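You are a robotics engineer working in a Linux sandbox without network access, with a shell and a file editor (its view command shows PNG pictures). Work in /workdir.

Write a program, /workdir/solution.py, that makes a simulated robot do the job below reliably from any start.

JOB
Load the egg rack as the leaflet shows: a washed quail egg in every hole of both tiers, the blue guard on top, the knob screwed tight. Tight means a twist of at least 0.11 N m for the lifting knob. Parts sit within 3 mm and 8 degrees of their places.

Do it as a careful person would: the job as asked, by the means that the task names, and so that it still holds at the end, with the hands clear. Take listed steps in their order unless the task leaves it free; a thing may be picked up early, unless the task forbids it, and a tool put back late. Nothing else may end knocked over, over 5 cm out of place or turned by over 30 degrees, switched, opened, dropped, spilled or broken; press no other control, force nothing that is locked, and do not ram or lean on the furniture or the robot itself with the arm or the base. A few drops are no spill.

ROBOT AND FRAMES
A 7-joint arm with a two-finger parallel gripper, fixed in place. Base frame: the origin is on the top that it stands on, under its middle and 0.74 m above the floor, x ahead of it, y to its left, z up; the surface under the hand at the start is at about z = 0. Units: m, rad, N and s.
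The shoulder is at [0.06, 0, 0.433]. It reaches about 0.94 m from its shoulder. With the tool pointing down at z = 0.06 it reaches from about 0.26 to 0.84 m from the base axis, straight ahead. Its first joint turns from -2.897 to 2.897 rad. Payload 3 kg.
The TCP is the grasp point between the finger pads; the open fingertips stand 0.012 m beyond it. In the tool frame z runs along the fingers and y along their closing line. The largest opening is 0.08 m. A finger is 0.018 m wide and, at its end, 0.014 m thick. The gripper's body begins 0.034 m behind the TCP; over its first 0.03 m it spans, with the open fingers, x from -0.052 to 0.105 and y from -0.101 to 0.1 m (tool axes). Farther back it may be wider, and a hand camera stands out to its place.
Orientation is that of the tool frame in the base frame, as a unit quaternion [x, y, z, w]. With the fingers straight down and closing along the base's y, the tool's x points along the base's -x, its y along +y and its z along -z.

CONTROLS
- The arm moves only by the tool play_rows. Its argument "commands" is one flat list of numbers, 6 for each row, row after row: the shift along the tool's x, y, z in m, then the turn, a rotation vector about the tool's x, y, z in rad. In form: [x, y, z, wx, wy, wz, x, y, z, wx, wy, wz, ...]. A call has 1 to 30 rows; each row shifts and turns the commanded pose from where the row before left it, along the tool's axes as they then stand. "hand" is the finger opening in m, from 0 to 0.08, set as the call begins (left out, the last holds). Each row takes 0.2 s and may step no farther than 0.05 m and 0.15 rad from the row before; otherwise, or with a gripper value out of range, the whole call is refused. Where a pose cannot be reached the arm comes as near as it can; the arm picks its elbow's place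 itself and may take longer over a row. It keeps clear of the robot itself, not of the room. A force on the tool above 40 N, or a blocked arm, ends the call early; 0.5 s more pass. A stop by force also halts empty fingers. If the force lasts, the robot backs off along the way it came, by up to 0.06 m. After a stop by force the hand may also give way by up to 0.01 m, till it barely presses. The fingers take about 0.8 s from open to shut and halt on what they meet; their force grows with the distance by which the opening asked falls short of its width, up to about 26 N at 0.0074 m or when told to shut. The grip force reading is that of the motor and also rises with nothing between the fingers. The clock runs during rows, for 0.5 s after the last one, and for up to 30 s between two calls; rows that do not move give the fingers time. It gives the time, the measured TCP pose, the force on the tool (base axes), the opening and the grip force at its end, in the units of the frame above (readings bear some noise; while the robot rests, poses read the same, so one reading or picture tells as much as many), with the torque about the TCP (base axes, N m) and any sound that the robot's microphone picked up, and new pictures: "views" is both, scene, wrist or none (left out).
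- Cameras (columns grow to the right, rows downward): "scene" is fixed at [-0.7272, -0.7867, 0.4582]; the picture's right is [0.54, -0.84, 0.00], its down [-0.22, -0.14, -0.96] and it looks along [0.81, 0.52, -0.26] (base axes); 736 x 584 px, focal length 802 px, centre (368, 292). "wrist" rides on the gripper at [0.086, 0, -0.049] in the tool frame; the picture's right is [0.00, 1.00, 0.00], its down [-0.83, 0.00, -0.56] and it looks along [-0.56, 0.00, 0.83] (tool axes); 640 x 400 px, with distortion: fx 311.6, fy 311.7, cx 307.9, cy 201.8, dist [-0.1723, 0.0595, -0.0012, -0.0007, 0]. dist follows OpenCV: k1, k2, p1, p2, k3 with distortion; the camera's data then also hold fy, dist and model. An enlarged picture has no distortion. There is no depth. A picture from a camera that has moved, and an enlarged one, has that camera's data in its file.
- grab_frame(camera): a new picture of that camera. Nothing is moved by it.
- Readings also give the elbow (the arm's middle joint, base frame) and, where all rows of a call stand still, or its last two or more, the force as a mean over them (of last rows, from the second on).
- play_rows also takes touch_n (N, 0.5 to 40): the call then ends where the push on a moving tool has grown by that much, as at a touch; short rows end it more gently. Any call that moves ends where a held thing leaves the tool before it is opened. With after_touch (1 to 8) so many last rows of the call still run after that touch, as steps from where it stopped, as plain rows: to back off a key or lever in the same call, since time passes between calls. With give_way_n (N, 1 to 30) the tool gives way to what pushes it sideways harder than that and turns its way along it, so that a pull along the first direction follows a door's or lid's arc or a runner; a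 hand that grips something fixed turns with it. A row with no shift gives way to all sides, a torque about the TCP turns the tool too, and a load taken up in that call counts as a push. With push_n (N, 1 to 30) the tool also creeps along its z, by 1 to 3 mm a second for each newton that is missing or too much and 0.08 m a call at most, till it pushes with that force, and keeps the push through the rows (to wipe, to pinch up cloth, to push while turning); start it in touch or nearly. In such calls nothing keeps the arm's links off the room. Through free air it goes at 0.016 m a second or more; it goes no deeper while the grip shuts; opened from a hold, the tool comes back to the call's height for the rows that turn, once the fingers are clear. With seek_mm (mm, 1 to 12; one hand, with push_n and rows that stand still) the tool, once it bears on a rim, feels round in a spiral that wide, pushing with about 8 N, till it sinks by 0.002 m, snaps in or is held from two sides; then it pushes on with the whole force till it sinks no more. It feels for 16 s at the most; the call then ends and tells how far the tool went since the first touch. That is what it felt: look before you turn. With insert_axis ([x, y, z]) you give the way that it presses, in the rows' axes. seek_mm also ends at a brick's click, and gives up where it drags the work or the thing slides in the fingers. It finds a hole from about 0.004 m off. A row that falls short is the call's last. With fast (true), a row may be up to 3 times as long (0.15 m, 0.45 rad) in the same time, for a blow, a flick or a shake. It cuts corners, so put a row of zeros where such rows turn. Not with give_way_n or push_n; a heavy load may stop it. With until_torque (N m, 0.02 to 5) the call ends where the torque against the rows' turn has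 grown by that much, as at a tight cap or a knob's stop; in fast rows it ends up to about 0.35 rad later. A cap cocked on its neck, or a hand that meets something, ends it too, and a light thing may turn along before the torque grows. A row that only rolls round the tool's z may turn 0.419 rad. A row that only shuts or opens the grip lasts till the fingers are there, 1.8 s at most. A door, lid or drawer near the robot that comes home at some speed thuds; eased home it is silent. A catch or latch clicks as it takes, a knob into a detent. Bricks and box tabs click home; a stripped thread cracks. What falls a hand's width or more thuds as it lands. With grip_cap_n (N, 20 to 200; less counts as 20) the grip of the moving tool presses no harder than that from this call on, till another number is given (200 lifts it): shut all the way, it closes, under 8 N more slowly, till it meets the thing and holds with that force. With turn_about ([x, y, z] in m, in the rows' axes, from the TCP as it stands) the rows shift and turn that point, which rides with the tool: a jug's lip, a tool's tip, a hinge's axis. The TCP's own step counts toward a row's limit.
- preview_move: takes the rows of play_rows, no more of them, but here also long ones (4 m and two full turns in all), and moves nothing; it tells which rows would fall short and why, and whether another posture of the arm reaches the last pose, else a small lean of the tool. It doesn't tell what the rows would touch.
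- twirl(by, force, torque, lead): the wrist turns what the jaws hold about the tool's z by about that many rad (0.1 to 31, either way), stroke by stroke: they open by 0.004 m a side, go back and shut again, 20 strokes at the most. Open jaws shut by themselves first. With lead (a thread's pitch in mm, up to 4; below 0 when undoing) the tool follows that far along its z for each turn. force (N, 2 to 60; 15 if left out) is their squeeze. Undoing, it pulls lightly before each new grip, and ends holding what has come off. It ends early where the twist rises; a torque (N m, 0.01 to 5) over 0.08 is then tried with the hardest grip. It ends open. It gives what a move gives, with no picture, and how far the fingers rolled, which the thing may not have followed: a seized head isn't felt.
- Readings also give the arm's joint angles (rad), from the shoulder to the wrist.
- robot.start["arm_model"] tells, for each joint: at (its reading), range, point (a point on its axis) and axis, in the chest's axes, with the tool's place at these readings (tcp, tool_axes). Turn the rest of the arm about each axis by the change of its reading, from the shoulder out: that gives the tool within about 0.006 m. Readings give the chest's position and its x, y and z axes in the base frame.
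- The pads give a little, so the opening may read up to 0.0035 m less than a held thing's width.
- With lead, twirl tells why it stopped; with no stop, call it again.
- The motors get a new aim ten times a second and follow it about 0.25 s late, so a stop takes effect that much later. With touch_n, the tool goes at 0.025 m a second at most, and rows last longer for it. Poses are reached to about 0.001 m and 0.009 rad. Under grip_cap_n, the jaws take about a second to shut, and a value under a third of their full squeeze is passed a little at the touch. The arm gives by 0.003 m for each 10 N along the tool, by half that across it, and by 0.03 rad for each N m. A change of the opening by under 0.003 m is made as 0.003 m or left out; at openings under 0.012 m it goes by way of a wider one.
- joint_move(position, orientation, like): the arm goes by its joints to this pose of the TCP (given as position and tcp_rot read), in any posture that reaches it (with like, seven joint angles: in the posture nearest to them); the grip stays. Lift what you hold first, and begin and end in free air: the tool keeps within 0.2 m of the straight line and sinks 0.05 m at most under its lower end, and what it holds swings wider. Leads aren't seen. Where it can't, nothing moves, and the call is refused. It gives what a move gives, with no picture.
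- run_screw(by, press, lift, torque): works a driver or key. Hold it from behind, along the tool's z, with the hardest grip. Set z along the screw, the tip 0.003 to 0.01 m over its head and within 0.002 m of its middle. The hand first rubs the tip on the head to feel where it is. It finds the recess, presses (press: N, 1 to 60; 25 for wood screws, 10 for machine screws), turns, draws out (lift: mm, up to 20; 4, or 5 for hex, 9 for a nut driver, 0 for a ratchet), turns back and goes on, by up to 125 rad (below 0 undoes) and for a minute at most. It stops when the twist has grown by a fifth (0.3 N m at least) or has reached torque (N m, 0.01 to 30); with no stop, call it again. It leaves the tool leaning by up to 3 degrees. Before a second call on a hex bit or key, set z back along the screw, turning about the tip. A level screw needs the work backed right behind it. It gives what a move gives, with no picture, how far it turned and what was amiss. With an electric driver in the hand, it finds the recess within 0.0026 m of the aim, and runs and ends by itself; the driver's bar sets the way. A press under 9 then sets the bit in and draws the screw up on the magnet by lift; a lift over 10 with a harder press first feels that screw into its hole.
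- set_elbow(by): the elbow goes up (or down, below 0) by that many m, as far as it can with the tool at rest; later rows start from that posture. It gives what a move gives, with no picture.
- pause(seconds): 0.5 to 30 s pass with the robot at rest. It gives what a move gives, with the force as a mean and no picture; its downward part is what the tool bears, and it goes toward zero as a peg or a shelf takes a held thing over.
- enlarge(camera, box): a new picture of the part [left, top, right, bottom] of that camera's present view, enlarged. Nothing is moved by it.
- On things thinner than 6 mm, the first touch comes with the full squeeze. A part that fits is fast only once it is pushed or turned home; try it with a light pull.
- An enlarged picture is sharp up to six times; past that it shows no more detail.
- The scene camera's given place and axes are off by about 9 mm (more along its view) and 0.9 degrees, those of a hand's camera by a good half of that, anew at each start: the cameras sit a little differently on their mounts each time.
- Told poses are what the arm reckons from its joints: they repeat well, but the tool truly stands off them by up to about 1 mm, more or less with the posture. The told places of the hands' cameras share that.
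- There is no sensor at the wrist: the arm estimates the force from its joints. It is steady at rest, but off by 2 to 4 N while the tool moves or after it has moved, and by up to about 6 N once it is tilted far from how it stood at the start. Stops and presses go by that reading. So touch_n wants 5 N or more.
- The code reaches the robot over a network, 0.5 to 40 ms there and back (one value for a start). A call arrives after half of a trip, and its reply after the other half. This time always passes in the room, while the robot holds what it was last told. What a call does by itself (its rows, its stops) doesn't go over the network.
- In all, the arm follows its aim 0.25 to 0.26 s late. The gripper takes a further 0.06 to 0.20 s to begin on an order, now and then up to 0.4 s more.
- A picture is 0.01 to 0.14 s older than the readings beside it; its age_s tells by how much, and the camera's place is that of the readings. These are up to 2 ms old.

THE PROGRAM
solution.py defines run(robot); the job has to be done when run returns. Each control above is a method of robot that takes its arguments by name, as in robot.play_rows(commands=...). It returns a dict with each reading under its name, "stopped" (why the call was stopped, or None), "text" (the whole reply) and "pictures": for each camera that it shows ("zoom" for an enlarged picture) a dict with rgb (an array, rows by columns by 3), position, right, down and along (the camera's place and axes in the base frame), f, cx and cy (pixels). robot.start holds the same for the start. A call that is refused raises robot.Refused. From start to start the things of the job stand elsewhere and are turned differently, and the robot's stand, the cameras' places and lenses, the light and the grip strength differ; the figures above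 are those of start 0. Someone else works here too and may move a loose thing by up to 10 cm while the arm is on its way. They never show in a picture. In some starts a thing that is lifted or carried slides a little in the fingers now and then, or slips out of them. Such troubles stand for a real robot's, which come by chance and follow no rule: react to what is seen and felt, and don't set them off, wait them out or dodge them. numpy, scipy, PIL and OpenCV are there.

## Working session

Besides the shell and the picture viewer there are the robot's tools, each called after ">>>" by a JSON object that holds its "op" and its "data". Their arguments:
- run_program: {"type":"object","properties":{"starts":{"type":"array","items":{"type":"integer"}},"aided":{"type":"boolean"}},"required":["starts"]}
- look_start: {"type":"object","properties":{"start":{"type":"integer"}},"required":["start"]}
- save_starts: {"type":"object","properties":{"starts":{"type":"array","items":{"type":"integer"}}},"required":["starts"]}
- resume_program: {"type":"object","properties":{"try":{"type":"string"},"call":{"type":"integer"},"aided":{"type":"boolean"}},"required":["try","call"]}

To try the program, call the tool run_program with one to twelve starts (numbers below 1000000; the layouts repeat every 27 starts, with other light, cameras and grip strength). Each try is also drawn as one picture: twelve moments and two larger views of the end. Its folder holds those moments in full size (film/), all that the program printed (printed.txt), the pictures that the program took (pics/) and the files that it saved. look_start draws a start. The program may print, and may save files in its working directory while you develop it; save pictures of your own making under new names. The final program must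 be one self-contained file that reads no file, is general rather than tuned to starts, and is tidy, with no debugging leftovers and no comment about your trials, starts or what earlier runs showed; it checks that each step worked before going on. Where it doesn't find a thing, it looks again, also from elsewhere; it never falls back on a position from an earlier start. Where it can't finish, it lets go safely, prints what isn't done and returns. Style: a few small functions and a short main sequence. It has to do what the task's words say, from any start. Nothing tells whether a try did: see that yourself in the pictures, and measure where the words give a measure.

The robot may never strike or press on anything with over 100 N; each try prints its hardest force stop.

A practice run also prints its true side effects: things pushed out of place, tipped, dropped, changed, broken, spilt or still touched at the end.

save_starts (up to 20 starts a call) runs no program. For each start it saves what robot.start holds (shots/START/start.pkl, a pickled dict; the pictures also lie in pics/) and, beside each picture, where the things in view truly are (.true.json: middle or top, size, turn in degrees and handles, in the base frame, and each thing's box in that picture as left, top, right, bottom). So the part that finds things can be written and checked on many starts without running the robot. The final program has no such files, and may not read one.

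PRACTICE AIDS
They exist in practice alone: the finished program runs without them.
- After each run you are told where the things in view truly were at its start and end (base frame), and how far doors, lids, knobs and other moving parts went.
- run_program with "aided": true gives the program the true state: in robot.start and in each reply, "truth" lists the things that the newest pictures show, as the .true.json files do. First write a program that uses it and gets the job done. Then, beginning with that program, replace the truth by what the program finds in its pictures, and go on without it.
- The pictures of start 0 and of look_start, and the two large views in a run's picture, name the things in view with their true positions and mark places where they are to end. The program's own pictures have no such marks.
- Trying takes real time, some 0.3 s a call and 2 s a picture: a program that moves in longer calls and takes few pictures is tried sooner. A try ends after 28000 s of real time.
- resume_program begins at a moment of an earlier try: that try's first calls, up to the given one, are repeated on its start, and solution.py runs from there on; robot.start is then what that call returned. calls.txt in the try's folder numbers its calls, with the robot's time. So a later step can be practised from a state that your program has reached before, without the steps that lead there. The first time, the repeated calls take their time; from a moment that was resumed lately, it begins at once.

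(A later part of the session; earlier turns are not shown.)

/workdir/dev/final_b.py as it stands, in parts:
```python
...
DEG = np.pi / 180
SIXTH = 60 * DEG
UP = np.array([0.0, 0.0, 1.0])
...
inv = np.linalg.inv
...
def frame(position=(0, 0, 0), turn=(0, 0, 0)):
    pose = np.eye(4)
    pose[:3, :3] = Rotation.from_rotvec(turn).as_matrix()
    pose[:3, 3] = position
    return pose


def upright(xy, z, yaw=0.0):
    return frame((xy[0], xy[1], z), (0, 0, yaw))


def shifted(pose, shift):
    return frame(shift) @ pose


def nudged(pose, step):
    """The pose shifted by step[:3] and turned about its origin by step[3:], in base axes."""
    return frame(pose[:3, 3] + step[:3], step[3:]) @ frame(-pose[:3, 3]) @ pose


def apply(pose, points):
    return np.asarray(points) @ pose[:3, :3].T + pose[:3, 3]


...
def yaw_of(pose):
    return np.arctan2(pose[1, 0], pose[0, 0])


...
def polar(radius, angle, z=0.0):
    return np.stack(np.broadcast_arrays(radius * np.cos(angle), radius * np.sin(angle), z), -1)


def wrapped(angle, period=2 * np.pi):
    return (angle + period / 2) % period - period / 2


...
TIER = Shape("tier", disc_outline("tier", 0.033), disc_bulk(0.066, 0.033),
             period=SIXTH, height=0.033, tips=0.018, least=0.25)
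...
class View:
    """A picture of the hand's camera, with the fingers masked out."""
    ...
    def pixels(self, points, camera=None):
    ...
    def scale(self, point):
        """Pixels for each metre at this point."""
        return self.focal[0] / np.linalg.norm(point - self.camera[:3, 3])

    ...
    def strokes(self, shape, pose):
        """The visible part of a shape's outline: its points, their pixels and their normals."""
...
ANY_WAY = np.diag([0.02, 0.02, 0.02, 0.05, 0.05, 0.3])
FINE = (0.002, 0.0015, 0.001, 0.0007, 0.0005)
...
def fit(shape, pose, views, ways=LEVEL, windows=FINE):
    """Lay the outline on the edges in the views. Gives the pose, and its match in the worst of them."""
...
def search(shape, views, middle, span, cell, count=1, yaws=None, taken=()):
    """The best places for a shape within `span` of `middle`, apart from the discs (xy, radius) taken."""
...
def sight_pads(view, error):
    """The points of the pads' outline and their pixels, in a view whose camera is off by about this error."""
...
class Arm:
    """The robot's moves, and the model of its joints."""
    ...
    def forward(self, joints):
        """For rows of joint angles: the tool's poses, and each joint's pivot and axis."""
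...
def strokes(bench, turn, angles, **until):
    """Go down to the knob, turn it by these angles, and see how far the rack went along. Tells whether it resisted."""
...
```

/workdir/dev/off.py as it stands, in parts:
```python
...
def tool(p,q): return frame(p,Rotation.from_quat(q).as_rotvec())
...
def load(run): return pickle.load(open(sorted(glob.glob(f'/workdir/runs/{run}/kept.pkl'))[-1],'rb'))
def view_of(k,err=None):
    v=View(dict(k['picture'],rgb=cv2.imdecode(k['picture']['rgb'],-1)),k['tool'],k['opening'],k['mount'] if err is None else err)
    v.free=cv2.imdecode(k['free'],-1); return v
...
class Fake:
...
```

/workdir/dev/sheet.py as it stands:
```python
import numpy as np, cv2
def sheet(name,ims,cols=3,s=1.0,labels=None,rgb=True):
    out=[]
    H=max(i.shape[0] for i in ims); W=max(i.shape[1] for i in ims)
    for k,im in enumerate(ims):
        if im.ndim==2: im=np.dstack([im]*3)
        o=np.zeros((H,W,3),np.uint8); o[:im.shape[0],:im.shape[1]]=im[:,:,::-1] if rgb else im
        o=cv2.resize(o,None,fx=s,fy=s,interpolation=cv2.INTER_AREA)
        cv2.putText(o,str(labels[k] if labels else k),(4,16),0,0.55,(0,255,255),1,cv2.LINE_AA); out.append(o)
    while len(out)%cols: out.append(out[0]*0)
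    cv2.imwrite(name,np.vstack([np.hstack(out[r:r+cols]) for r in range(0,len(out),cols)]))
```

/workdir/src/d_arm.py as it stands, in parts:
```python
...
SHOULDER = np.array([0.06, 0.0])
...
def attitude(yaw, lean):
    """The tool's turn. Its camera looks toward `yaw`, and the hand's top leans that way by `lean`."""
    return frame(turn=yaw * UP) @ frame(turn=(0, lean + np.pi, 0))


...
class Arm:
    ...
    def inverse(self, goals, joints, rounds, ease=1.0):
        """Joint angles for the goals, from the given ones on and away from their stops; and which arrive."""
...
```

>>> {"op": "run_program", "data": {"starts": [225,63,213,102,119,118], "aided": true}}

```text
start 225: the program ran to its end; ended at 237 s after 162 calls; force stops 0; side effects: none; picture: runs/058_start225/film.png
truly, at the start (base frame, m): egg rack foot middle [0.376, -0.063, 0.067], turned -135.0 degrees; egg tier middle [0.213, -0.148, 0.027], turned -138.0 degrees; washed quail egg middle [0.527, 0.225, 0.03], turned -136.0 degrees; washed quail egg middle [0.49, 0.189, 0.03], turned -46.0 degrees; washed quail egg middle [0.453, 0.153, 0.03], turned 44.0 degrees; washed quail egg middle [0.416, 0.117, 0.03], turned 134.0 degrees; washed quail egg middle [0.564, 0.188, 0.03], turned -136.0 degrees; washed quail egg middle [0.526, 0.152, 0.03], turned -46.0 degrees; egg tier middle [0.094, -0.255, 0.027], turned -138.0 degrees; washed quail egg middle [0.489, 0.116, 0.03], turned 44.0 degrees; washed quail egg middle [0.452, 0.08, 0.03], turned 134.0 degrees; washed quail egg middle [0.6, 0.151, 0.03], turned -136.0 degrees; washed quail egg middle [0.563, 0.115, 0.03], turned -46.0 degrees; washed quail egg middle [0.526, 0.079, 0.03], turned 44.0 degrees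; washed quail egg middle [0.488, 0.042, 0.03], turned 134.0 degrees; orange spacer middle [0.233, -0.306, 0.018], turned -82.0 degrees
truly, at the end (base frame, m): egg rack foot middle [0.376, -0.063, 0.067], turned -135.0 degrees; egg tier middle [0.213, -0.148, 0.027], turned -138.0 degrees; washed quail egg middle [0.527, 0.225, 0.03], turned -136.0 degrees; washed quail egg middle [0.49, 0.189, 0.03], turned -46.0 degrees; washed quail egg middle [0.453, 0.153, 0.03], turned 44.0 degrees; washed quail egg middle [0.416, 0.117, 0.03], turned 134.0 degrees; washed quail egg middle [0.564, 0.188, 0.03], turned -136.0 degrees; washed quail egg middle [0.526, 0.152, 0.03], turned -46.0 degrees; egg tier middle [0.094, -0.255, 0.027], turned -138.0 degrees; washed quail egg middle [0.489, 0.116, 0.03], turned 44.0 degrees; washed quail egg middle [0.452, 0.08, 0.03], turned 134.0 degrees; washed quail egg middle [0.6, 0.151, 0.03], turned -136.0 degrees; washed quail egg middle [0.563, 0.115, 0.03], turned -46.0 degrees; washed quail egg middle [0.526, 0.079, 0.03], turned 44.0 degrees; washed quail egg middle [0.488, 0.042, 0.03], turned 134.0 degrees; orange spacer middle [0.233, -0.306, 0.018], turned -82.0 degrees
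mounted 0 real 161 s, cpu 36 s

start 63: the program ran to its end; ended at 225 s after 150 calls; force stops 0; side effects: none; picture: runs/058_start63/film.png
truly, at the start (base frame, m): egg rack foot middle [0.376, -0.063, 0.067], turned -135.0 degrees; egg tier middle [0.213, -0.148, 0.027], turned -138.0 degrees; washed quail egg middle [0.527, 0.225, 0.03], turned -136.0 degrees; washed quail egg middle [0.49, 0.189, 0.03], turned -46.0 degrees; washed quail egg middle [0.453, 0.153, 0.03], turned 44.0 degrees; washed quail egg middle [0.416, 0.117, 0.03], turned 134.0 degrees; washed quail egg middle [0.564, 0.188, 0.03], turned -136.0 degrees; washed quail egg middle [0.526, 0.152, 0.03], turned -46.0 degrees; egg tier middle [0.094, -0.255, 0.027], turned -138.0 degrees; washed quail egg middle [0.489, 0.116, 0.03], turned 44.0 degrees; washed quail egg middle [0.452, 0.08, 0.03], turned 134.0 degrees; washed quail egg middle [0.6, 0.151, 0.03], turned -136.0 degrees; washed quail egg middle [0.563, 0.115, 0.03], turned -46.0 degrees; washed quail egg middle [0.526, 0.079, 0.03], turned 44.0 degrees; washed quail egg middle [0.488, 0.042, 0.03], turned 134.0 degrees; orange spacer middle [0.233, -0.306, 0.018], turned -82.0 degrees
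truly, at the end (base frame, m): egg rack foot middle [0.376, -0.063, 0.067], turned -135.0 degrees; egg tier middle [0.213, -0.148, 0.027], turned -138.0 degrees; washed quail egg middle [0.527, 0.225, 0.03], turned -136.0 degrees; washed quail egg middle [0.49, 0.189, 0.03], turned -46.0 degrees; washed quail egg middle [0.453, 0.153, 0.03], turned 44.0 degrees; washed quail egg middle [0.416, 0.117, 0.03], turned 134.0 degrees; washed quail egg middle [0.564, 0.188, 0.03], turned -136.0 degrees; washed quail egg middle [0.526, 0.152, 0.03], turned -46.0 degrees; egg tier middle [0.094, -0.255, 0.027], turned -138.0 degrees; washed quail egg middle [0.489, 0.116, 0.03], turned 44.0 degrees; washed quail egg middle [0.452, 0.08, 0.03], turned 134.0 degrees; washed quail egg middle [0.6, 0.151, 0.03], turned -136.0 degrees; washed quail egg middle [0.563, 0.115, 0.03], turned -46.0 degrees; washed quail egg middle [0.526, 0.079, 0.03], turned 44.0 degrees; washed quail egg middle [0.488, 0.042, 0.03], turned 134.0 degrees; orange spacer middle [0.233, -0.306, 0.018], turned -82.0 degrees
mounted 0 real 162 s, cpu 36 s

start 213: the program ran to its end; ended at 220 s after 157 calls; force stops 0; side effects: none; picture: runs/058_start213/film.png
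truly, at the start (base frame, m): egg rack foot middle [0.302, 0.219, 0.067], turned 96.0 degrees; egg tier middle [0.246, 0.03, 0.027], turned -87.0 degrees; washed quail egg middle [0.214, 0.528, 0.03], turned -90.0 degrees; washed quail egg middle [0.214, 0.476, 0.03], turned 0.0 degrees; washed quail egg middle [0.214, 0.424, 0.03], turned 90.0 degrees; washed quail egg middle [0.214, 0.372, 0.03], turned 180.0 degrees; washed quail egg middle [0.266, 0.528, 0.03], turned -90.0 degrees; washed quail egg middle [0.266, 0.476, 0.03], turned 0.0 degrees; egg tier middle [0.255, -0.13, 0.027], turned -87.0 degrees; washed quail egg middle [0.266, 0.424, 0.03], turned 90.0 degrees; washed quail egg middle [0.266, 0.372, 0.03], turned 180.0 degrees; washed quail egg middle [0.318, 0.528, 0.03], turned -90.0 degrees; washed quail egg middle [0.318, 0.476, 0.03], turned 0.0 degrees; washed quail egg middle [0.318, 0.424, 0.03], turned 90.0 degrees; washed quail egg middle [0.318, 0.372, 0.03], turned 180.0 degrees; orange spacer middle [0.371, -0.148, 0.018], turned 180.0 degrees
truly, at the end (base frame, m): egg rack foot middle [0.302, 0.219, 0.067], turned 96.0 degrees; egg tier middle [0.246, 0.03, 0.027], turned -87.0 degrees; egg tier middle [0.255, -0.13, 0.027], turned -87.0 degrees; orange spacer middle [0.371, -0.148, 0.018], turned 180.0 degrees; blue egg guard middle [0.381, 0.038, 0.018], turned -87.0 degrees; lifting knob middle [0.415, -0.138, 0.025], turned -102.0 degrees; tier board middle [0.316, -0.046, 0.016], turned -87.0 degrees; laundry tray middle [0.16, -0.543, 0.009], turned -90.0 degrees
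mounted 0 real 168 s, cpu 36 s

start 102: the program ran to its end; ended at 231 s after 166 calls; force stops 0; side effects: none; picture: runs/058_start102/film.png
truly, at the start (base frame, m): egg rack foot middle [0.327, 0.331, 0.067], turned 162.0 degrees; egg tier middle [0.256, 0.127, 0.027], turned -90.0 degrees; washed quail egg middle [0.214, 0.642, 0.03], turned -91.0 degrees; washed quail egg middle [0.213, 0.59, 0.03], turned -1.0 degrees; washed quail egg middle [0.212, 0.538, 0.03], turned 89.0 degrees; washed quail egg middle [0.211, 0.486, 0.03], turned 179.0 degrees; washed quail egg middle [0.266, 0.641, 0.03], turned -91.0 degrees; washed quail egg middle [0.265, 0.589, 0.03], turned -1.0 degrees; egg tier middle [0.256, -0.033, 0.027], turned -90.0 degrees; washed quail egg middle [0.264, 0.537, 0.03], turned 89.0 degrees; washed quail egg middle [0.263, 0.485, 0.03], turned 179.0 degrees; washed quail egg middle [0.318, 0.64, 0.03], turned -91.0 degrees; washed quail egg middle [0.317, 0.588, 0.03], turned -1.0 degrees; washed quail egg middle [0.316, 0.536, 0.03], turned 89.0 degrees; washed quail egg middle [0.315, 0.484, 0.03], turned 179.0 degrees; orange spacer middle [0.413, -0.012, 0.018], turned 109.0 degrees
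truly, at the end (base frame, m): egg rack foot middle [0.327, 0.331, 0.067], turned 162.0 degrees; egg tier middle [0.256, 0.127, 0.027], turned -90.0 degrees; washed quail egg middle [0.214, 0.642, 0.03], turned -91.0 degrees; washed quail egg middle [0.213, 0.59, 0.03], turned -1.0 degrees; washed quail egg middle [0.212, 0.538, 0.03], turned 89.0 degrees; washed quail egg middle [0.211, 0.486, 0.03], turned 179.0 degrees; washed quail egg middle [0.266, 0.641, 0.03], turned -91.0 degrees; washed quail egg middle [0.265, 0.589, 0.03], turned -1.0 degrees; egg tier middle [0.256, -0.033, 0.027], turned -90.0 degrees; washed quail egg middle [0.264, 0.537, 0.03], turned 89.0 degrees; washed quail egg middle [0.263, 0.485, 0.03], turned 179.0 degrees; washed quail egg middle [0.318, 0.64, 0.03], turned -91.0 degrees; washed quail egg middle [0.317, 0.588, 0.03], turned -1.0 degrees; washed quail egg middle [0.316, 0.536, 0.03], turned 89.0 degrees; washed quail egg middle [0.315, 0.484, 0.03], turned 179.0 degrees; blue egg guard middle [0.391, 0.128, 0.018], turned -90.0 degrees
mounted 0 real 171 s, cpu 36 s

start 119: the program ran to its end; ended at 219 s after 148 calls; force stops 0; side effects: none; picture: runs/058_start119/film.png
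truly, at the start (base frame, m): egg rack foot middle [0.339, -0.141, 0.067], turned -33.0 degrees; egg tier middle [0.134, -0.2, 0.027], turned -141.0 degrees; washed quail egg middle [0.454, 0.151, 0.03], turned -135.0 degrees; washed quail egg middle [0.417, 0.114, 0.03], turned -45.0 degrees; washed quail egg middle [0.381, 0.078, 0.03], turned 45.0 degrees; washed quail egg middle [0.344, 0.041, 0.03], turned 135.0 degrees; washed quail egg middle [0.491, 0.114, 0.03], turned -135.0 degrees; washed quail egg middle [0.454, 0.078, 0.03], turned -45.0 degrees; egg tier middle [0.01, -0.301, 0.027], turned -141.0 degrees; washed quail egg middle [0.417, 0.041, 0.03], turned 45.0 degrees; washed quail egg middle [0.38, 0.004, 0.03], turned 135.0 degrees; washed quail egg middle [0.527, 0.078, 0.03], turned -135.0 degrees; washed quail egg middle [0.491, 0.041, 0.03], turned -45.0 degrees; washed quail egg middle [0.454, 0.004, 0.03], turned 45.0 degrees; washed quail egg middle [0.417, -0.033, 0.03], turned 135.0 degrees; orange spacer middle [0.125, -0.352, 0.018], turned 159.0 degrees
truly, at the end (base frame, m): egg rack foot middle [0.339, -0.141, 0.067], turned -33.0 degrees; egg tier middle [0.134, -0.2, 0.027], turned -141.0 degrees; washed quail egg middle [0.454, 0.151, 0.03], turned -135.0 degrees; washed quail egg middle [0.417, 0.114, 0.03], turned -45.0 degrees; washed quail egg middle [0.381, 0.078, 0.03], turned 45.0 degrees; washed quail egg middle [0.344, 0.041, 0.03], turned 135.0 degrees; washed quail egg middle [0.491, 0.114, 0.03], turned -135.0 degrees; washed quail egg middle [0.454, 0.078, 0.03], turned -45.0 degrees; egg tier middle [0.01, -0.301, 0.027], turned -141.0 degrees; washed quail egg middle [0.417, 0.041, 0.03], turned 45.0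 degrees; washed quail egg middle [0.38, 0.004, 0.03], turned 135.0 degrees; washed quail egg middle [0.527, 0.078, 0.03], turned -135.0 degrees; washed quail egg middle [0.491, 0.041, 0.03], turned -45.0 degrees; washed quail egg middle [0.454, 0.004, 0.03], turned 45.0 degrees; washed quail egg middle [0.417, -0.033, 0.03], turned 135.0 degrees; orange spacer middle [0.125, -0.352, 0.018], turned 159.0 degrees
mounted 0 real 144 s, cpu 35 s

start 118: the program ran to its end; ended at 193 s after 135 calls; force stops 0; side effects: none; picture: runs/058_start118/film.png
truly, at the start (base frame, m): egg rack foot middle [0.385, 0.13, 0.067], turned 22.0 degrees; egg tier middle [0.228, -0.074, 0.027], turned -94.0 degrees; washed quail egg middle [0.214, 0.428, 0.03], turned -90.0 degrees; washed quail egg middle [0.214, 0.376, 0.03], turned 0.0 degrees; washed quail egg middle [0.214, 0.324, 0.03], turned 90.0 degrees; washed quail egg middle [0.214, 0.272, 0.03], turned 180.0 degrees; washed quail egg middle [0.266, 0.428, 0.03], turned -90.0 degrees; washed quail egg middle [0.266, 0.376, 0.03], turned 0.0 degrees; egg tier middle [0.217, -0.234, 0.027], turned -94.0 degrees; washed quail egg middle [0.266, 0.324, 0.03], turned 90.0 degrees; washed quail egg middle [0.266, 0.272, 0.03], turned 180.0 degrees; washed quail egg middle [0.318, 0.428, 0.03], turned -90.0 degrees; washed quail egg middle [0.318, 0.376, 0.03], turned 0.0 degrees; washed quail egg middle [0.318, 0.324, 0.03], turned 90.0 degrees; washed quail egg middle [0.318, 0.272, 0.03], turned 180.0 degrees; orange spacer middle [0.404, -0.219, 0.018], turned 19.0 degrees
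truly, at the end (base frame, m): egg rack foot middle [0.31, 0.129, 0.067], turned 20.0 degrees; egg tier middle [0.228, -0.074, 0.027], turned -94.0 degrees; washed quail egg middle [0.214, 0.428, 0.03], turned -90.0 degrees; washed quail egg middle [0.214, 0.376, 0.03], turned 0.0 degrees; washed quail egg middle [0.214, 0.324, 0.03], turned 90.0 degrees; washed quail egg middle [0.214, 0.272, 0.03], turned 180.0 degrees; washed quail egg middle [0.266, 0.428, 0.03], turned -90.0 degrees; washed quail egg middle [0.266, 0.376, 0.03], turned 0.0 degrees; egg tier middle [0.217, -0.234, 0.027], turned -94.0 degrees; washed quail egg middle [0.266, 0.324, 0.03], turned 90.0 degrees; washed quail egg middle [0.266, 0.272, 0.03], turned 180.0 degrees; washed quail egg middle [0.318, 0.428, 0.03], turned -90.0 degrees; washed quail egg middle [0.318, 0.376, 0.03], turned 0.0 degrees; washed quail egg middle [0.318, 0.324, 0.03], turned 90.0 degrees; washed quail egg middle [0.318, 0.272, 0.03], turned 180.0 degrees; orange spacer middle [0.404, -0.219, 0.018], turned 19.0 degrees
mounted 0 real 154 s, cpu 36 s
```

```bash
cd /workdir && cp dev/final_b.py solution.py && cat > dev/jcal.py <<'EOF'
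exec(open('/workdir/dev/off.py').read())
def log(*a): pass
import os
def data(run):
    f=f'/workdir/runs/{run}/sights.pkl'
    D=load(run); K=D['kept']; arm=Arm(Fake(D['start']))
    if os.path.exists(f): return arm,pickle.load(open(f,'rb')),K
    T={}
    for k in K+[{'truth':D['start']['truth']}]:
        for t in k['truth'] or []:
            if t['name']=='egg tier': T[tuple(t['centre'])]=upright(t['centre'],0.010,t['yaw']*DEG)
    T=list(T.values()); S=[]
    for n,k in enumerate(K):
        if 'dist' in k['picture']: continue
        v=view_of(k); P=v.camera[:3,3]+v.camera[:3,2]*(0.013-v.camera[2,3])/v.camera[2,2]
        i=int(np.argmin([np.linalg.norm(t[:3,3]-P) for t in T])); t=T[i]
        pose=search(TIER,[v],t[:3,3],0.03,0.001)[0]
        pose,m=fit(TIER,pose,[v],ANY_WAY,(0.004,0.004,0.003)+FINE)
        points=v.strokes(TIER,pose)[0]
        turn = wrapped(yaw_of(t) - yaw_of(pose), SIXTH) + yaw_of(pose) - yaw_of(t)
        px=v.pixels(apply(pose,points)); v.rgb=v.free=None
        S.append(dict(n=n,i=i,true=t,view=v.__dict__,points=apply(frame(turn=-turn*UP),points),pixels=px,joints=k['joints'],mount=k['mount'],pose=pose,match=m))
    pickle.dump(S,open(f,'wb')); return arm,S,K
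def V(d):
    v=View.__new__(View); v.__dict__=d; return v
def solve(arm,S,free,label):
    # 0:6 mount, 6:13 joint offsets, 13:16 disc0, 16:19 disc1, 19 z
    q=np.array([s['joints'] for s in S]); F0=inv(arm.forward(q)[0])
    def full(y):
        x=np.zeros(20); x[free]=y; return x
    def misses(y,split=False):
        x=full(y); C=F0@arm.forward(q+x[6:13])[0]; out=[]
        for s,c in zip(S,C):
            d=x[13+3*s['i']:16+3*s['i']]; v=V(s['view'])
            p=apply(nudged(s['true'],np.r_[d[:2],x[19],0,0,d[2]]),s['points'])
            out.append((v.pixels(p,v.tool@c@s['mount']@frame(x[:3],x[3:6]))-s['pixels'])/v.scale(p[0])*1000)
        return out if split else np.concatenate([o.ravel() for o in out]+[y*3])
    r=least_squares(misses,np.zeros(len(free)),x_scale=0.001); x=full(r.x)
    print(' ',label,'rms %.2f'%np.sqrt(np.mean(r.fun**2)),'t',x[:3]*1000,'r',x[3:6]/DEG,'dq',x[6:13]/DEG,'discs',x[[13,14,16,17,19]]*1000)
    return x,np.array([np.sqrt(np.mean(o**2)) for o in misses(r.x,True)])
if __name__=='__main__':
  for run in sys.argv[1:]:
    arm,S,K=data(run); print(run,len(S))
    x,r0=solve(arm,S,list(range(6))+list(range(13,19)),'mount ')
    x,r1=solve(arm,S,list(range(6))+list(range(7,12))+list(range(13,19)),'joints')
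    if os.environ.get('V'):
        for s,a,b in zip(S,r0,r1): print('    ',s['n'],s['i'],s['joints'],'%.2f %.2f'%(a,b))
EOF
V=1 python3 dev/jcal.py 058_start225; python3 dev/jcal.py 058_start63 058_start213 058_start102 058_start119 058_start118
```

```text
058_start225 18
  mount  rms 1.46 t [-0.63  5.13  2.33] r [-0.42 -0.21  0.21] dq [0. 0. 0. 0. 0. 0. 0.] discs [-1.5   0.01  0.56  1.08  0.  ]
  joints rms 0.16 t [-0.63  6.87  2.81] r [-0.16 -0.22  0.21] dq [ 0.    0.02  0.2  -0.18 -0.13  0.36  0.  ] discs [ 0.51  0.22  0.99 -0.31  0.  ]
     5 1 [-1.94  0.54  0.05  2.54  0.63  0.87  0.08] 0.84 0.17
     6 1 [-1.24  0.23 -0.36  2.69 -2.57 -0.37 -2.72] 1.80 0.14
     7 1 [-1.4   0.36 -0.04  2.32  0.01  1.3  -0.01] 1.23 0.12
     8 1 [-2.38  0.42  0.45  2.78 -2.54  0.08  1.31] 1.93 0.06
     9 1 [-0.9   0.48 -0.07  2.55 -0.59  0.91 -0.12] 0.73 0.13
     10 1 [-2.08  0.28  0.42  2.83 -2.62  0.18 -0.6 ] 1.14 0.19
     16 0 [-0.95  0.11 -0.52  2.84  0.74  1.02  0.13] 0.68 0.07
     17 0 [-0.71  0.13 -0.29  2.85 -2.44 -0.27 -2.53] 2.58 0.12
     18 0 [-0.71  0.18 -0.02  2.43 -0.01  1.37 -0.01] 1.69 0.16
     19 0 [-0.15  0.28 -0.17  2.99  1.36  0.07 -1.23] 1.95 0.16
     20 0 [-0.48  0.27 -0.06  2.82 -0.45  0.61 -0.07] 1.01 0.32
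     21 0 [-1.02  0.38  0.42  2.72  2.35 -0.17  1.5 ] 2.24 0.24
     27 1 [-1.86  0.41  0.01  2.51  0.47  1.03  0.14] 1.09 0.11
     28 1 [-1.17  0.24 -0.42  2.68 -2.6  -0.39 -2.84] 1.65 0.26
     29 1 [-1.08  0.32 -0.07  2.4  -0.23  1.24 -0.16] 1.10 0.15
     30 1 [-1.79  0.26  0.11  2.93 -1.1   0.13  0.42] 0.48 0.06
     31 1 [-0.81  0.46 -0.1   2.61 -0.69  0.86 -0.11] 0.65 0.09
     32 1 [-1.32 -0.06 -0.11  2.89 -0.01  0.36 -3.12] 1.78 0.07
058_start63 18
  mount  rms 0.60 t [ 3.76 -2.56  1.58] r [-0.02 -0.14  0.15] dq [0. 0. 0. 0. 0. 0. 0.] discs [ 1.05 -0.28  0.74 -0.85  0.  ]
  joints rms 0.14 t [ 3.2  -2.66  1.17] r [-0.01  0.02 -0.19] dq [ 0.    0.07 -0.05  0.05 -0.11 -0.1   0.  ] discs [-0.01 -0.09  0.14 -0.2   0.  ]
058_start213 17
  mount  rms 0.24 t [ 3.58  1.66 -9.66] r [-0.22 -0.29 -0.22] dq [0. 0. 0. 0. 0. 0. 0.] discs [0.48 0.31 0.8  0.22 0.  ]
  joints rms 0.21 t [ 3.85  1.67 -9.82] r [-0.2  -0.36 -0.21] dq [ 0.    0.04 -0.06 -0.    0.03 -0.02  0.  ] discs [ 0.34 -0.1   0.42  0.08  0.  ]
058_start102 18
  mount  rms 0.65 t [ 3.36  7.39 -5.18] r [ 0.26 -0.71  0.11] dq [0. 0. 0. 0. 0. 0. 0.] discs [-0.16  0.52  0.71  0.63  0.  ]
  joints rms 0.16 t [ 2.89  7.02 -5.56] r [ 0.27 -0.57 -0.05] dq [ 0.    0.08  0.03 -0.   -0.   -0.17  0.  ] discs [-0.63  0.57  0.47  0.54  0.  ]
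058_start119 18
  mount  rms 0.30 t [ 3.78 -0.32  9.59] r [ 0.2  -0.15  0.01] dq [0. 0. 0. 0. 0. 0. 0.] discs [-0.3   0.97  0.46  0.26  0.  ]
  joints rms 0.18 t [ 3.45 -0.6  10.  ] r [ 0.16 -0.05 -0.14] dq [ 0.   -0.09  0.02 -0.   -0.06  0.01  0.  ] discs [-0.02  0.48  0.48 -0.26  0.  ]
058_start118 17
  mount  rms 0.23 t [-2.13 -5.85 -3.16] r [ 0.22  0.32 -0.19] dq [0. 0. 0. 0. 0. 0. 0.] discs [ 0.17 -0.15  0.13  0.42  0.  ]
  joints rms 0.19 t [-2.17 -6.1  -3.04] r [ 0.19  0.34 -0.23] dq [ 0.   -0.02 -0.02 -0.04  0.    0.    0.  ] discs [ 0.63 -0.42  0.34 -0.07  0.  ]
```

```bash
cd /workdir && cat > dev/jcal2.py <<'EOF'
__name__='x'
exec(open('/workdir/dev/jcal.py').read())
def resid(arm,S,x):
    q=np.array([s['joints'] for s in S]); C=inv(arm.forward(q)[0])@arm.forward(q+x[6:13])[0]; out=[]
    for s,c in zip(S,C):
        d=x[13+3*s['i']:16+3*s['i']]; v=V(s['view'])
        p=apply(nudged(s['true'],np.r_[d[:2],0,0,0,d[2]]),s['points'])
        out.append(((v.pixels(p,v.tool@c@s['mount']@frame(x[:3],x[3:6]))-s['pixels'])/v.scale(p[0])*1000).ravel())
    return out
def fitx(arm,S,free,w,pads=(),x0=np.zeros(19),pw=4):
    def full(y):
        x=x0.copy(); x[free]=y; return x
    def m(y):
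        x=full(y)
        return np.concatenate(resid(arm,S,x)+[x[6:13]*w,y*0.1]+[((v.pixels(p,v.camera@frame(x[:3],x[3:6]))-u)*pw/v.scale(p[0])*1000).ravel() for v,p,u in pads])
    return full(least_squares(m,x0[free],x_scale=0.001).x)
rms=lambda r: np.sqrt(np.mean(np.concatenate(r)**2))
POST=None
for run in sys.argv[1:]:
    arm,S,K=data(run)
    groups=[]
    for s in S:
        if groups and s['n']==groups[-1][-1]['n']+1: groups[-1].append(s)
        else: groups.append([s])
    ref=fitx(arm,S,list(range(19)),200)
    pads=[]
    for k in K[:5]:
        v=view_of(k); p,u=sight_pads(v,frame(ref[:3],ref[3:6]))
        if len(p): pads.append((v,p,u))
    ref=fitx(arm,S,list(range(19)),200,pads)
    goals=np.array([shifted(attitude(az+turn,lean*DEG),polar(r,az,0.05)+np.r_[SHOULDER,0]) for az in (-0.8,0.5) for r in (0.33,0.5,0.7) for turn in (-1,0,1) for lean in (0,40)])
    Q,ok=arm.inverse(goals,np.array([[np.arctan2(g[1,3],g[0,3]-0.06),0.4,0,2.3,0,0.7,0] for g in goals]),40); Q=Q[ok]
    def toolerr(x):
        e=(arm.forward(Q+x[6:13]*[0,1,1,1,1,1,1])[0]-arm.forward(Q+ref[6:13]*[0,1,1,1,1,1,1])[0])[:,:3,3]*1000
        return '%.1f/%.1f'%(np.sqrt(np.mean(np.sum(e[:,:2]**2,1))),np.sqrt(np.mean(e[:,2]**2)))
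    print(run,'ref',ref[:3]*1000,ref[3:6]/DEG,ref[6:13]/DEG,'rms %.2f'%rms(resid(arm,S,ref)),len(pads))
    for g in groups:
        rest=[s for s in S if not any(s is t for t in g)]; line=''
        for w in (1e6,2000,1000,500,250,100):
            x=fitx(arm,g,list(range(19)),w,pads)
            y=fitx(arm,rest,list(range(13,19)),0,x0=x)
            line+=' | %.2f %.2f m%.1f T%s'%(rms(resid(arm,g,x)),rms(resid(arm,rest,y)),np.linalg.norm((frame(x[:3],x[3:6])-frame(ref[:3],ref[3:6]))@[0,0,0.18,1])*1000,toolerr(x))
        print('  ',len(g),line)
EOF
python3 dev/jcal2.py 058_start225 058_start63 058_start213 058_start102 058_start119 058_start118; grep -B14 "calib rms" runs/053_start213/log.txt | cut -c1-140
```

```text
058_start225 ref [-0.88  6.96  2.69] [-0.14 -0.13  0.15] [ 0.11  0.03  0.2  -0.18 -0.13  0.36  0.15] rms 0.16 5
   6  | 1.24 1.73 m1.0 T2.0/0.5 | 0.17 0.31 m0.1 T0.8/0.2 | 0.13 0.23 m0.1 T0.3/0.1 | 0.12 0.21 m0.0 T0.1/0.1 | 0.12 0.21 m0.0 T0.0/0.1 | 0.12 0.21 m0.1 T0.0/0.1
   6  | 1.76 1.41 m0.5 T2.0/0.5 | 0.20 0.23 m0.1 T1.2/0.1 | 0.17 0.21 m0.1 T0.9/0.3 | 0.17 0.22 m0.1 T0.6/0.4 | 0.17 0.22 m0.1 T0.5/0.4 | 0.17 0.23 m0.1 T0.4/0.4
   6  | 1.09 1.70 m0.1 T2.0/0.5 | 0.16 0.48 m0.0 T1.5/0.5 | 0.12 0.34 m0.0 T0.9/0.5 | 0.11 0.29 m0.0 T0.6/0.5 | 0.11 0.27 m0.0 T0.5/0.5 | 0.11 0.27 m0.1 T0.5/0.5
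 16 scenery egg board (264.6 443.5 0.0 y-0.3 t0.0) pic 0,1,2,3,4
 16 scenery leaflet (505.8 186.6 0.0 y5.1 t0.0) pic 0,1,2,3,4
 56   search tier 0.43 (253.0 -128.0 10.0 y35.0 t0.0)
 56   calib view 0.93
 56   search tier 0.53 (254.0 -126.0 10.0 y35.0 t0.0)
 56   calib view 0.92
 56   search tier 0.69 (253.0 -130.0 10.0 y35.0 t0.0)
 56   calib view 0.94
 56   search tier 0.30 (252.0 -137.0 10.0 y35.0 t0.0)
 56   calib view 0.62
 56   search tier 0.51 (256.0 -133.0 10.0 y35.0 t0.0)
 56   calib view 0.94
 56   search tier 0.39 (258.0 -134.0 10.0 y35.0 t0.0)
 56   calib view 0.91
 56 calib rms 0.64 6 5 0.60 [3.35 1.66 -9.78] [-0.27 -0.24 -0.24] change [-0.64 -0.49 -1.18] [-0.13 0.16 -0.24]Traceback (most recent call last):
  File "/workdir/dev/jcal2.py", line 28, in <module>
    v=view_of(k); p,u=sight_pads(v,frame(ref[:3],ref[3:6]))
                      ~~~~~~~~~~^^^^^^^^^^^^^^^^^^^^^^^^^^^
  File "/workdir/src/c_vision.py", line 261, in sight_pads
    guess = scan(PADS, round_about(view.tool, 0.003, view.camera[:3, :2].T), [view], 0.0005)
  File "/workdir/src/c_vision.py", line 97, in scan
    return poses[np.argmax(sum(matches(shape, poses, view, blur) for view in views))]
                           ~~~^^^^^^^^^^^^^^^^^^^^^^^^^^^^^^^^^^^^^^^^^^^^^^^^^^^^^
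  File "/workdir/src/c_vision.py", line 97, in <genexpr>
    return poses[np.argmax(sum(matches(shape, poses, view, blur) for view in views))]
                               ~~~~~~~^^^^^^^^^^^^^^^^^^^^^^^^^^
  File "/workdir/src/c_vision.py", line 87, in matches
    _, pixels, normals = view.strokes(shape, pose)
                         ~~~~~~~~~~~~^^^^^^^^^^^^^
  File "/workdir/src/c_vision.py", line 48, in strokes
    strokes = shape.outline(apply(inv(pose), self.camera[:3, 3]))
  File "/workdir/src/b_shapes.py", line 160, in pads_outline
    pad = np.vstack([line((0.0091, 0.041, 0.0096), (0.0091, 0.048, 0.0096), 8),
                     ~~~~^^^^^^^^^^^^^^^^^^^^^^^^^^^^^^^^^^^^^^^^^^^^^^^^^^^^^
TypeError: 'str' object is not callable
```

```bash
cd /workdir && sed -i "s/line=''/txt=''/; s/line+=/txt+=/; s/len(g),line)/len(g),txt)/" dev/jcal2.py && python3 dev/jcal2.py 058_start63 058_start213 058_start102 058_start119 058_start118; grep "calib view" runs/0[3-5]*/log.txt | awk '{print $NF, $1}' | sort -n | head -20;  grep "calib view" runs/0[3-5]*/log.txt | wc -l
```

```text
058_start63 ref [ 3.23 -2.54  1.15] [ 0.01  0.01 -0.15] [ 0.03  0.07 -0.05  0.05 -0.11 -0.1  -0.01] rms 0.14 5
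   6  | 0.57 0.63 m0.1 T0.9/0.7 | 0.09 0.19 m0.1 T0.4/0.1 | 0.08 0.20 m0.1 T0.6/0.0 | 0.08 0.20 m0.1 T0.7/0.0 | 0.08 0.21 m0.1 T0.7/0.0 | 0.08 0.21 m0.1 T0.7/0.0
   6  | 0.40 0.71 m0.1 T0.9/0.7 | 0.13 0.31 m0.1 T0.3/0.2 | 0.12 0.24 m0.1 T0.2/0.1 | 0.12 0.22 m0.0 T0.1/0.0 | 0.12 0.22 m0.0 T0.1/0.0 | 0.12 0.22 m0.0 T0.1/0.1
   6  | 0.76 0.54 m0.1 T0.9/0.7 | 0.08 0.19 m0.1 T0.2/0.1 | 0.06 0.21 m0.1 T0.1/0.1 | 0.06 0.22 m0.1 T0.1/0.2 | 0.06 0.23 m0.1 T0.1/0.2 | 0.06 0.23 m0.1 T0.1/0.2
058_start213 ref [ 2.88  1.77 -9.93] [-0.18 -0.04 -0.32] [ 0.04  0.04 -0.04 -0.    0.01 -0.02  0.41] rms 0.18 5
   6  | 0.20 0.28 m0.1 T0.4/0.3 | 0.14 0.26 m0.1 T0.3/0.4 | 0.14 0.27 m0.1 T0.2/0.5 | 0.14 0.27 m0.1 T0.3/0.5 | 0.14 0.26 m0.1 T0.3/0.5 | 0.14 0.26 m0.1 T0.3/0.5
   5  | 0.18 0.24 m0.2 T0.4/0.3 | 0.16 0.26 m0.2 T0.4/0.5 | 0.14 0.29 m0.2 T1.0/0.6 | 0.12 0.35 m0.2 T2.1/0.6 | 0.11 0.39 m0.2 T2.9/0.6 | 0.11 0.40 m0.1 T3.2/0.6
   6  | 0.19 0.27 m0.2 T0.4/0.3 | 0.11 0.26 m0.2 T0.8/0.1 | 0.10 0.27 m0.1 T1.0/0.3 | 0.10 0.28 m0.1 T1.2/0.3 | 0.10 0.29 m0.1 T1.3/0.4 | 0.10 0.29 m0.1 T1.3/0.4
058_start102 ref [ 2.24  7.03 -5.35] [ 0.27 -0.36 -0.09] [ 0.09  0.05  0.06  0.01 -0.02 -0.17  0.27] rms 0.13 5
   6  | 0.63 0.65 m0.4 T0.7/0.4 | 0.09 0.16 m0.1 T0.2/0.1 | 0.08 0.16 m0.1 T0.2/0.1 | 0.07 0.17 m0.0 T0.3/0.1 | 0.07 0.18 m0.0 T0.3/0.1 | 0.07 0.18 m0.1 T0.3/0.1
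   6  | 0.58 0.69 m0.3 T0.7/0.4 | 0.10 0.19 m0.1 T0.6/0.1 | 0.09 0.17 m0.1 T0.4/0.1 | 0.09 0.17 m0.1 T0.3/0.1 | 0.09 0.16 m0.1 T0.2/0.2 | 0.09 0.16 m0.1 T0.2/0.2
   6  | 0.70 0.62 m0.3 T0.7/0.4 | 0.14 0.15 m0.2 T0.2/0.3 | 0.13 0.16 m0.2 T0.3/0.4 | 0.13 0.16 m0.1 T0.5/0.4 | 0.13 0.16 m0.1 T0.4/0.4 | 0.12 0.16 m0.1 T0.2/0.3
058_start119 ref [ 3.58 -0.49  9.98] [ 0.18 -0.1  -0.03] [ 0.07 -0.09  0.02 -0.   -0.07  0.01 -0.08] rms 0.18 5
   6  | 0.28 0.34 m0.1 T0.6/0.7 | 0.14 0.35 m0.1 T0.3/0.2 | 0.14 0.37 m0.1 T0.2/0.1 | 0.14 0.37 m0.1 T0.2/0.0 | 0.14 0.37 m0.1 T0.2/0.0 | 0.14 0.37 m0.1 T0.2/0.0
   6  | 0.26 0.34 m0.1 T0.6/0.7 | 0.10 0.24 m0.0 T0.5/0.1 | 0.10 0.26 m0.0 T0.7/0.2 | 0.10 0.27 m0.0 T0.8/0.2 | 0.10 0.27 m0.0 T0.8/0.2 | 0.10 0.27 m0.0 T0.8/0.2
   6  | 0.34 0.29 m0.1 T0.6/0.7 | 0.07 0.26 m0.1 T0.2/0.1 | 0.06 0.26 m0.1 T0.2/0.2 | 0.06 0.27 m0.1 T0.2/0.2 | 0.06 0.28 m0.1 T0.3/0.2 | 0.06 0.29 m0.1 T0.3/0.2
058_start118 ref [-2.13 -5.75 -3.07] [ 0.26  0.32 -0.23] [-0.01 -0.01 -0.01 -0.04  0.    0.01 -0.02] rms 0.16 5
   6  | 0.21 0.18 m0.1 T0.4/0.2 | 0.14 0.21 m0.1 T0.2/0.3 | 0.13 0.25 m0.1 T0.3/0.4 | 0.13 0.26 m0.1 T0.3/0.5 | 0.13 0.27 m0.1 T0.3/0.5 | 0.13 0.27 m0.1 T0.3/0.5
   5  | 0.20 0.21 m0.1 T0.4/0.2 | 0.16 0.17 m0.0 T0.3/0.1 | 0.16 0.18 m0.0 T0.5/0.2 | 0.16 0.20 m0.0 T0.7/0.2 | 0.15 0.20 m0.1 T0.8/0.1 | 0.15 0.21 m0.1 T0.8/0.1
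   6  | 0.14 0.22 m0.0 T0.4/0.2 | 0.08 0.18 m0.0 T0.1/0.0 | 0.07 0.18 m0.0 T0.1/0.0 | 0.07 0.19 m0.0 T0.1/0.1 | 0.07 0.19 m0.1 T0.0/0.1 | 0.07 0.19 m0.1 T0.0/0.1
0.30 runs/054_start210/log.txt:
0.32 runs/053_start210/log.txt:
0.32 runs/055_start210/log.txt:
0.42 runs/054_start213/log.txt:
0.42 runs/055_start213/log.txt:
0.62 runs/053_start213/log.txt:
0.87 runs/041_start105/log.txt:
0.87 runs/051_start117/log.txt:
0.87 runs/051_start120/log.txt:
0.87 runs/055_start217/log.txt:
0.88 runs/051_start115/log.txt:
0.88 runs/051_start117/log.txt:
0.89 runs/041_start100/log.txt:
0.89 runs/041_start98/log.txt:
0.89 runs/051_start110/log.txt:
0.89 runs/051_start114/log.txt:
0.89 runs/051_start118/log.txt:
0.89 runs/051_start121/log.txt:
0.89 runs/051_start121/log.txt:
0.89 runs/055_start219/log.txt:
252
```

```bash
cd /workdir && python3 - <<'EOF'
import glob, json, os, numpy as np
fs=sorted(glob.glob('runs/056_start228/pics/*.json'), key=lambda f:int(os.path.basename(f).split('_')[0]))
out=[]
for f in fs:
    j=json.load(open(f)); p=np.array(j['position']); a=np.array(j['along'])
    n,kind=os.path.basename(f)[:-5].split('_')
    out.append('%s%s(%.0f,%.0f,%.0f)'%(n,'W' if kind!='zoom' else '',*(p*100)))
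print(len(fs)); print(' '.join(out))
EOF
```

```text
228
000W(3,38,36) 000W(-32,74,63) 004W(10,26,57) 008W(26,17,57) 011W(32,0,57) 015W(26,-17,57) 018W(10,-25,57) 023(27,10,18) 028(30,13,28) 038(26,0,15) 044(23,18,25) 054(35,12,17) 064W(8,26,57) 068W(24,18,57) 071W(32,2,57) 075W(27,-15,57) 078W(12,-25,57) 083(24,-10,28) 088(30,-8,28) 098(18,-1,17) 104(29,-2,20) 113(33,-12,16) 123W(3,-26,57) 126W(20,-22,57) 130W(31,-7,57) 133W(30,10,57) 136W(18,23,57) 141(26,9,18) 150(17,20,24) 157(30,17,33) 161(17,8,17) 166(22,19,29) 173(35,13,16) 182W(3,26,57) 186W(20,22,57) 189W(31,8,57) 192W(30,-10,57) 195W(18,-23,57) 200(25,-9,23) 204(29,-9,28) 214(17,-2,17) 220(25,-5,20) 229(34,-11,16) 237W(7,-26,57) 241W(23,-19,57) 244W(32,-3,57) 247W(28,14,57) 250W(14,25,57) 255(27,8,23) 263(16,20,24) 271(31,11,29) 274(20,5,17) 279(22,17,25) 288(35,14,16) 297W(11,25,57) 300W(27,16,57) 303W(32,-1,57) 306W(25,-17,57) 309W(10,-26,57) 314(26,-11,28) 318(34,-3,38) 325(18,-7,17) 333(25,-5,20) 340(32,-13,16) 349W(5,-26,57) 352W(22,-20,57) 355W(31,-5,57) 358W(29,12,57) 361W(16,24,57) 366(29,8,28) 374(13,13,24) 383(23,12,34) 386(19,6,17) 390(23,19,29) 397(35,11,16) 406W(14,25,57) 409W(28,13,57) 412W(32,-4,57) 415W(23,-20,57) 418W(6,-26,57) 423(26,-9,23) 427(30,-9,28) 432(18,-7,17) 439(27,3,29) 447(35,-9,16) 455W(3,-26,57) 458W(21,-21,57) 461W(31,-7,57) 464W(30,11,57) 467W(17,24,57) 472(27,6,27) 479(13,14,24) 484(26,18,28) 489(29,1,15) 496(22,17,25) 504(35,15,16) 512W(14,25,57) 515W(28,13,57) 518W(32,-4,57) 521W(23,-19,57) 525W(6,-26,57) 529(24,-9,23) 533(31,-8,28) 542(18,-2,17) 548(25,-5,20) 554(29,-15,16) 561W(28,4,46) 564W(26,30,46) 567W(23,43,45) 570W(26,30,46) 573(20,31,26) 576(21,29,26) 580(30,26,26) 584(28,-5,19) 594(40,40,32) 597(26,32,29) 605(28,34,18) 611(22,44,18) 621(31,28,22) 623(31,28,22) 631(31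,29,22) 637(28,31,19) 650(29,28,24) 652(29,28,24) 660(29,28,24) 665(21,44,19) 675(23,33,24) 677(23,33,24) 686(23,33,24) 691(17,49,18) 701(25,28,22) 703(25,28,22) 711(25,28,22) 716(31,49,18) 727(24,30,22) 729(24,30,22) 737(24,29,22) 742(17,54,18) 752(22,33,22) 754(22,33,22) 762(22,33,22) 767(25,34,19) 779(23,34,24) 781(23,34,24) 789(23,34,23) 794(18,63,19) 804(32,29,24) 806(32,29,24) 814(32,29,23) 819(28,33,27) 824(28,33,26) 830(28,33,26) 835(28,33,26) 840(28,33,26) 845(28,33,26) 851(34,-10,18) 862(26,31,27) 864(26,31,27) 872(28,34,20) 877(27,14,19) 887(40,40,32) 890(25,32,29) 898(28,34,23) 903(20,53,16) 913(30,37,21) 915(30,37,21) 923(30,36,21) 929(35,63,16) 939(26,37,21) 941(26,37,21) 949(26,37,21) 953(37,22,20) 963(26,38,19) 965(26,38,19) 973(26,38,20) 976(29,22,26) 981(24,37,22) 992(22,35,21) 994(22,35,21) 1002(22,35,21) 1006(27,27,27) 1010(26,53,18) 1020(25,28,22) 1022(25,28,22) 1030(25,28,22) 1035(26,45,18) 1046(24,28,22) 1048(24,28,22) 1056(24,28,22) 1061(26,58,18) 1071(22,33,22) 1073(22,33,22) 1081(22,33,22) 1086(23,63,16) 1096(24,31,21) 1098(24,31,21) 1107(24,31,21) 1112(32,31,24) 1123(27,39,24) 1125(27,39,24) 1133(27,39,23) 1137(28,33,31) 1140(28,33,31) 1143(28,33,31) 1148(28,38,24) 1159(23,30,24) 1161(23,30,24) 1169(23,30,24) 1174(28,33,31) 1177(28,33,31) 1180(28,33,31) 1184(30,8,16) 1194(27,25,22) 1196(27,25,22) 1204(27,25,22) 1209(32,-10,16) 1218(36,30,23) 1220(36,30,23) 1228(35,30,25) 1231(36,30,27) 1257(35,30,27) 1283(35,30,27) 1309(35,30,27) 1334(35,30,27) 1342(35,30,27) 1345(19,30,31) 1349(28,24,31) 1352W(21,23,45)
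```

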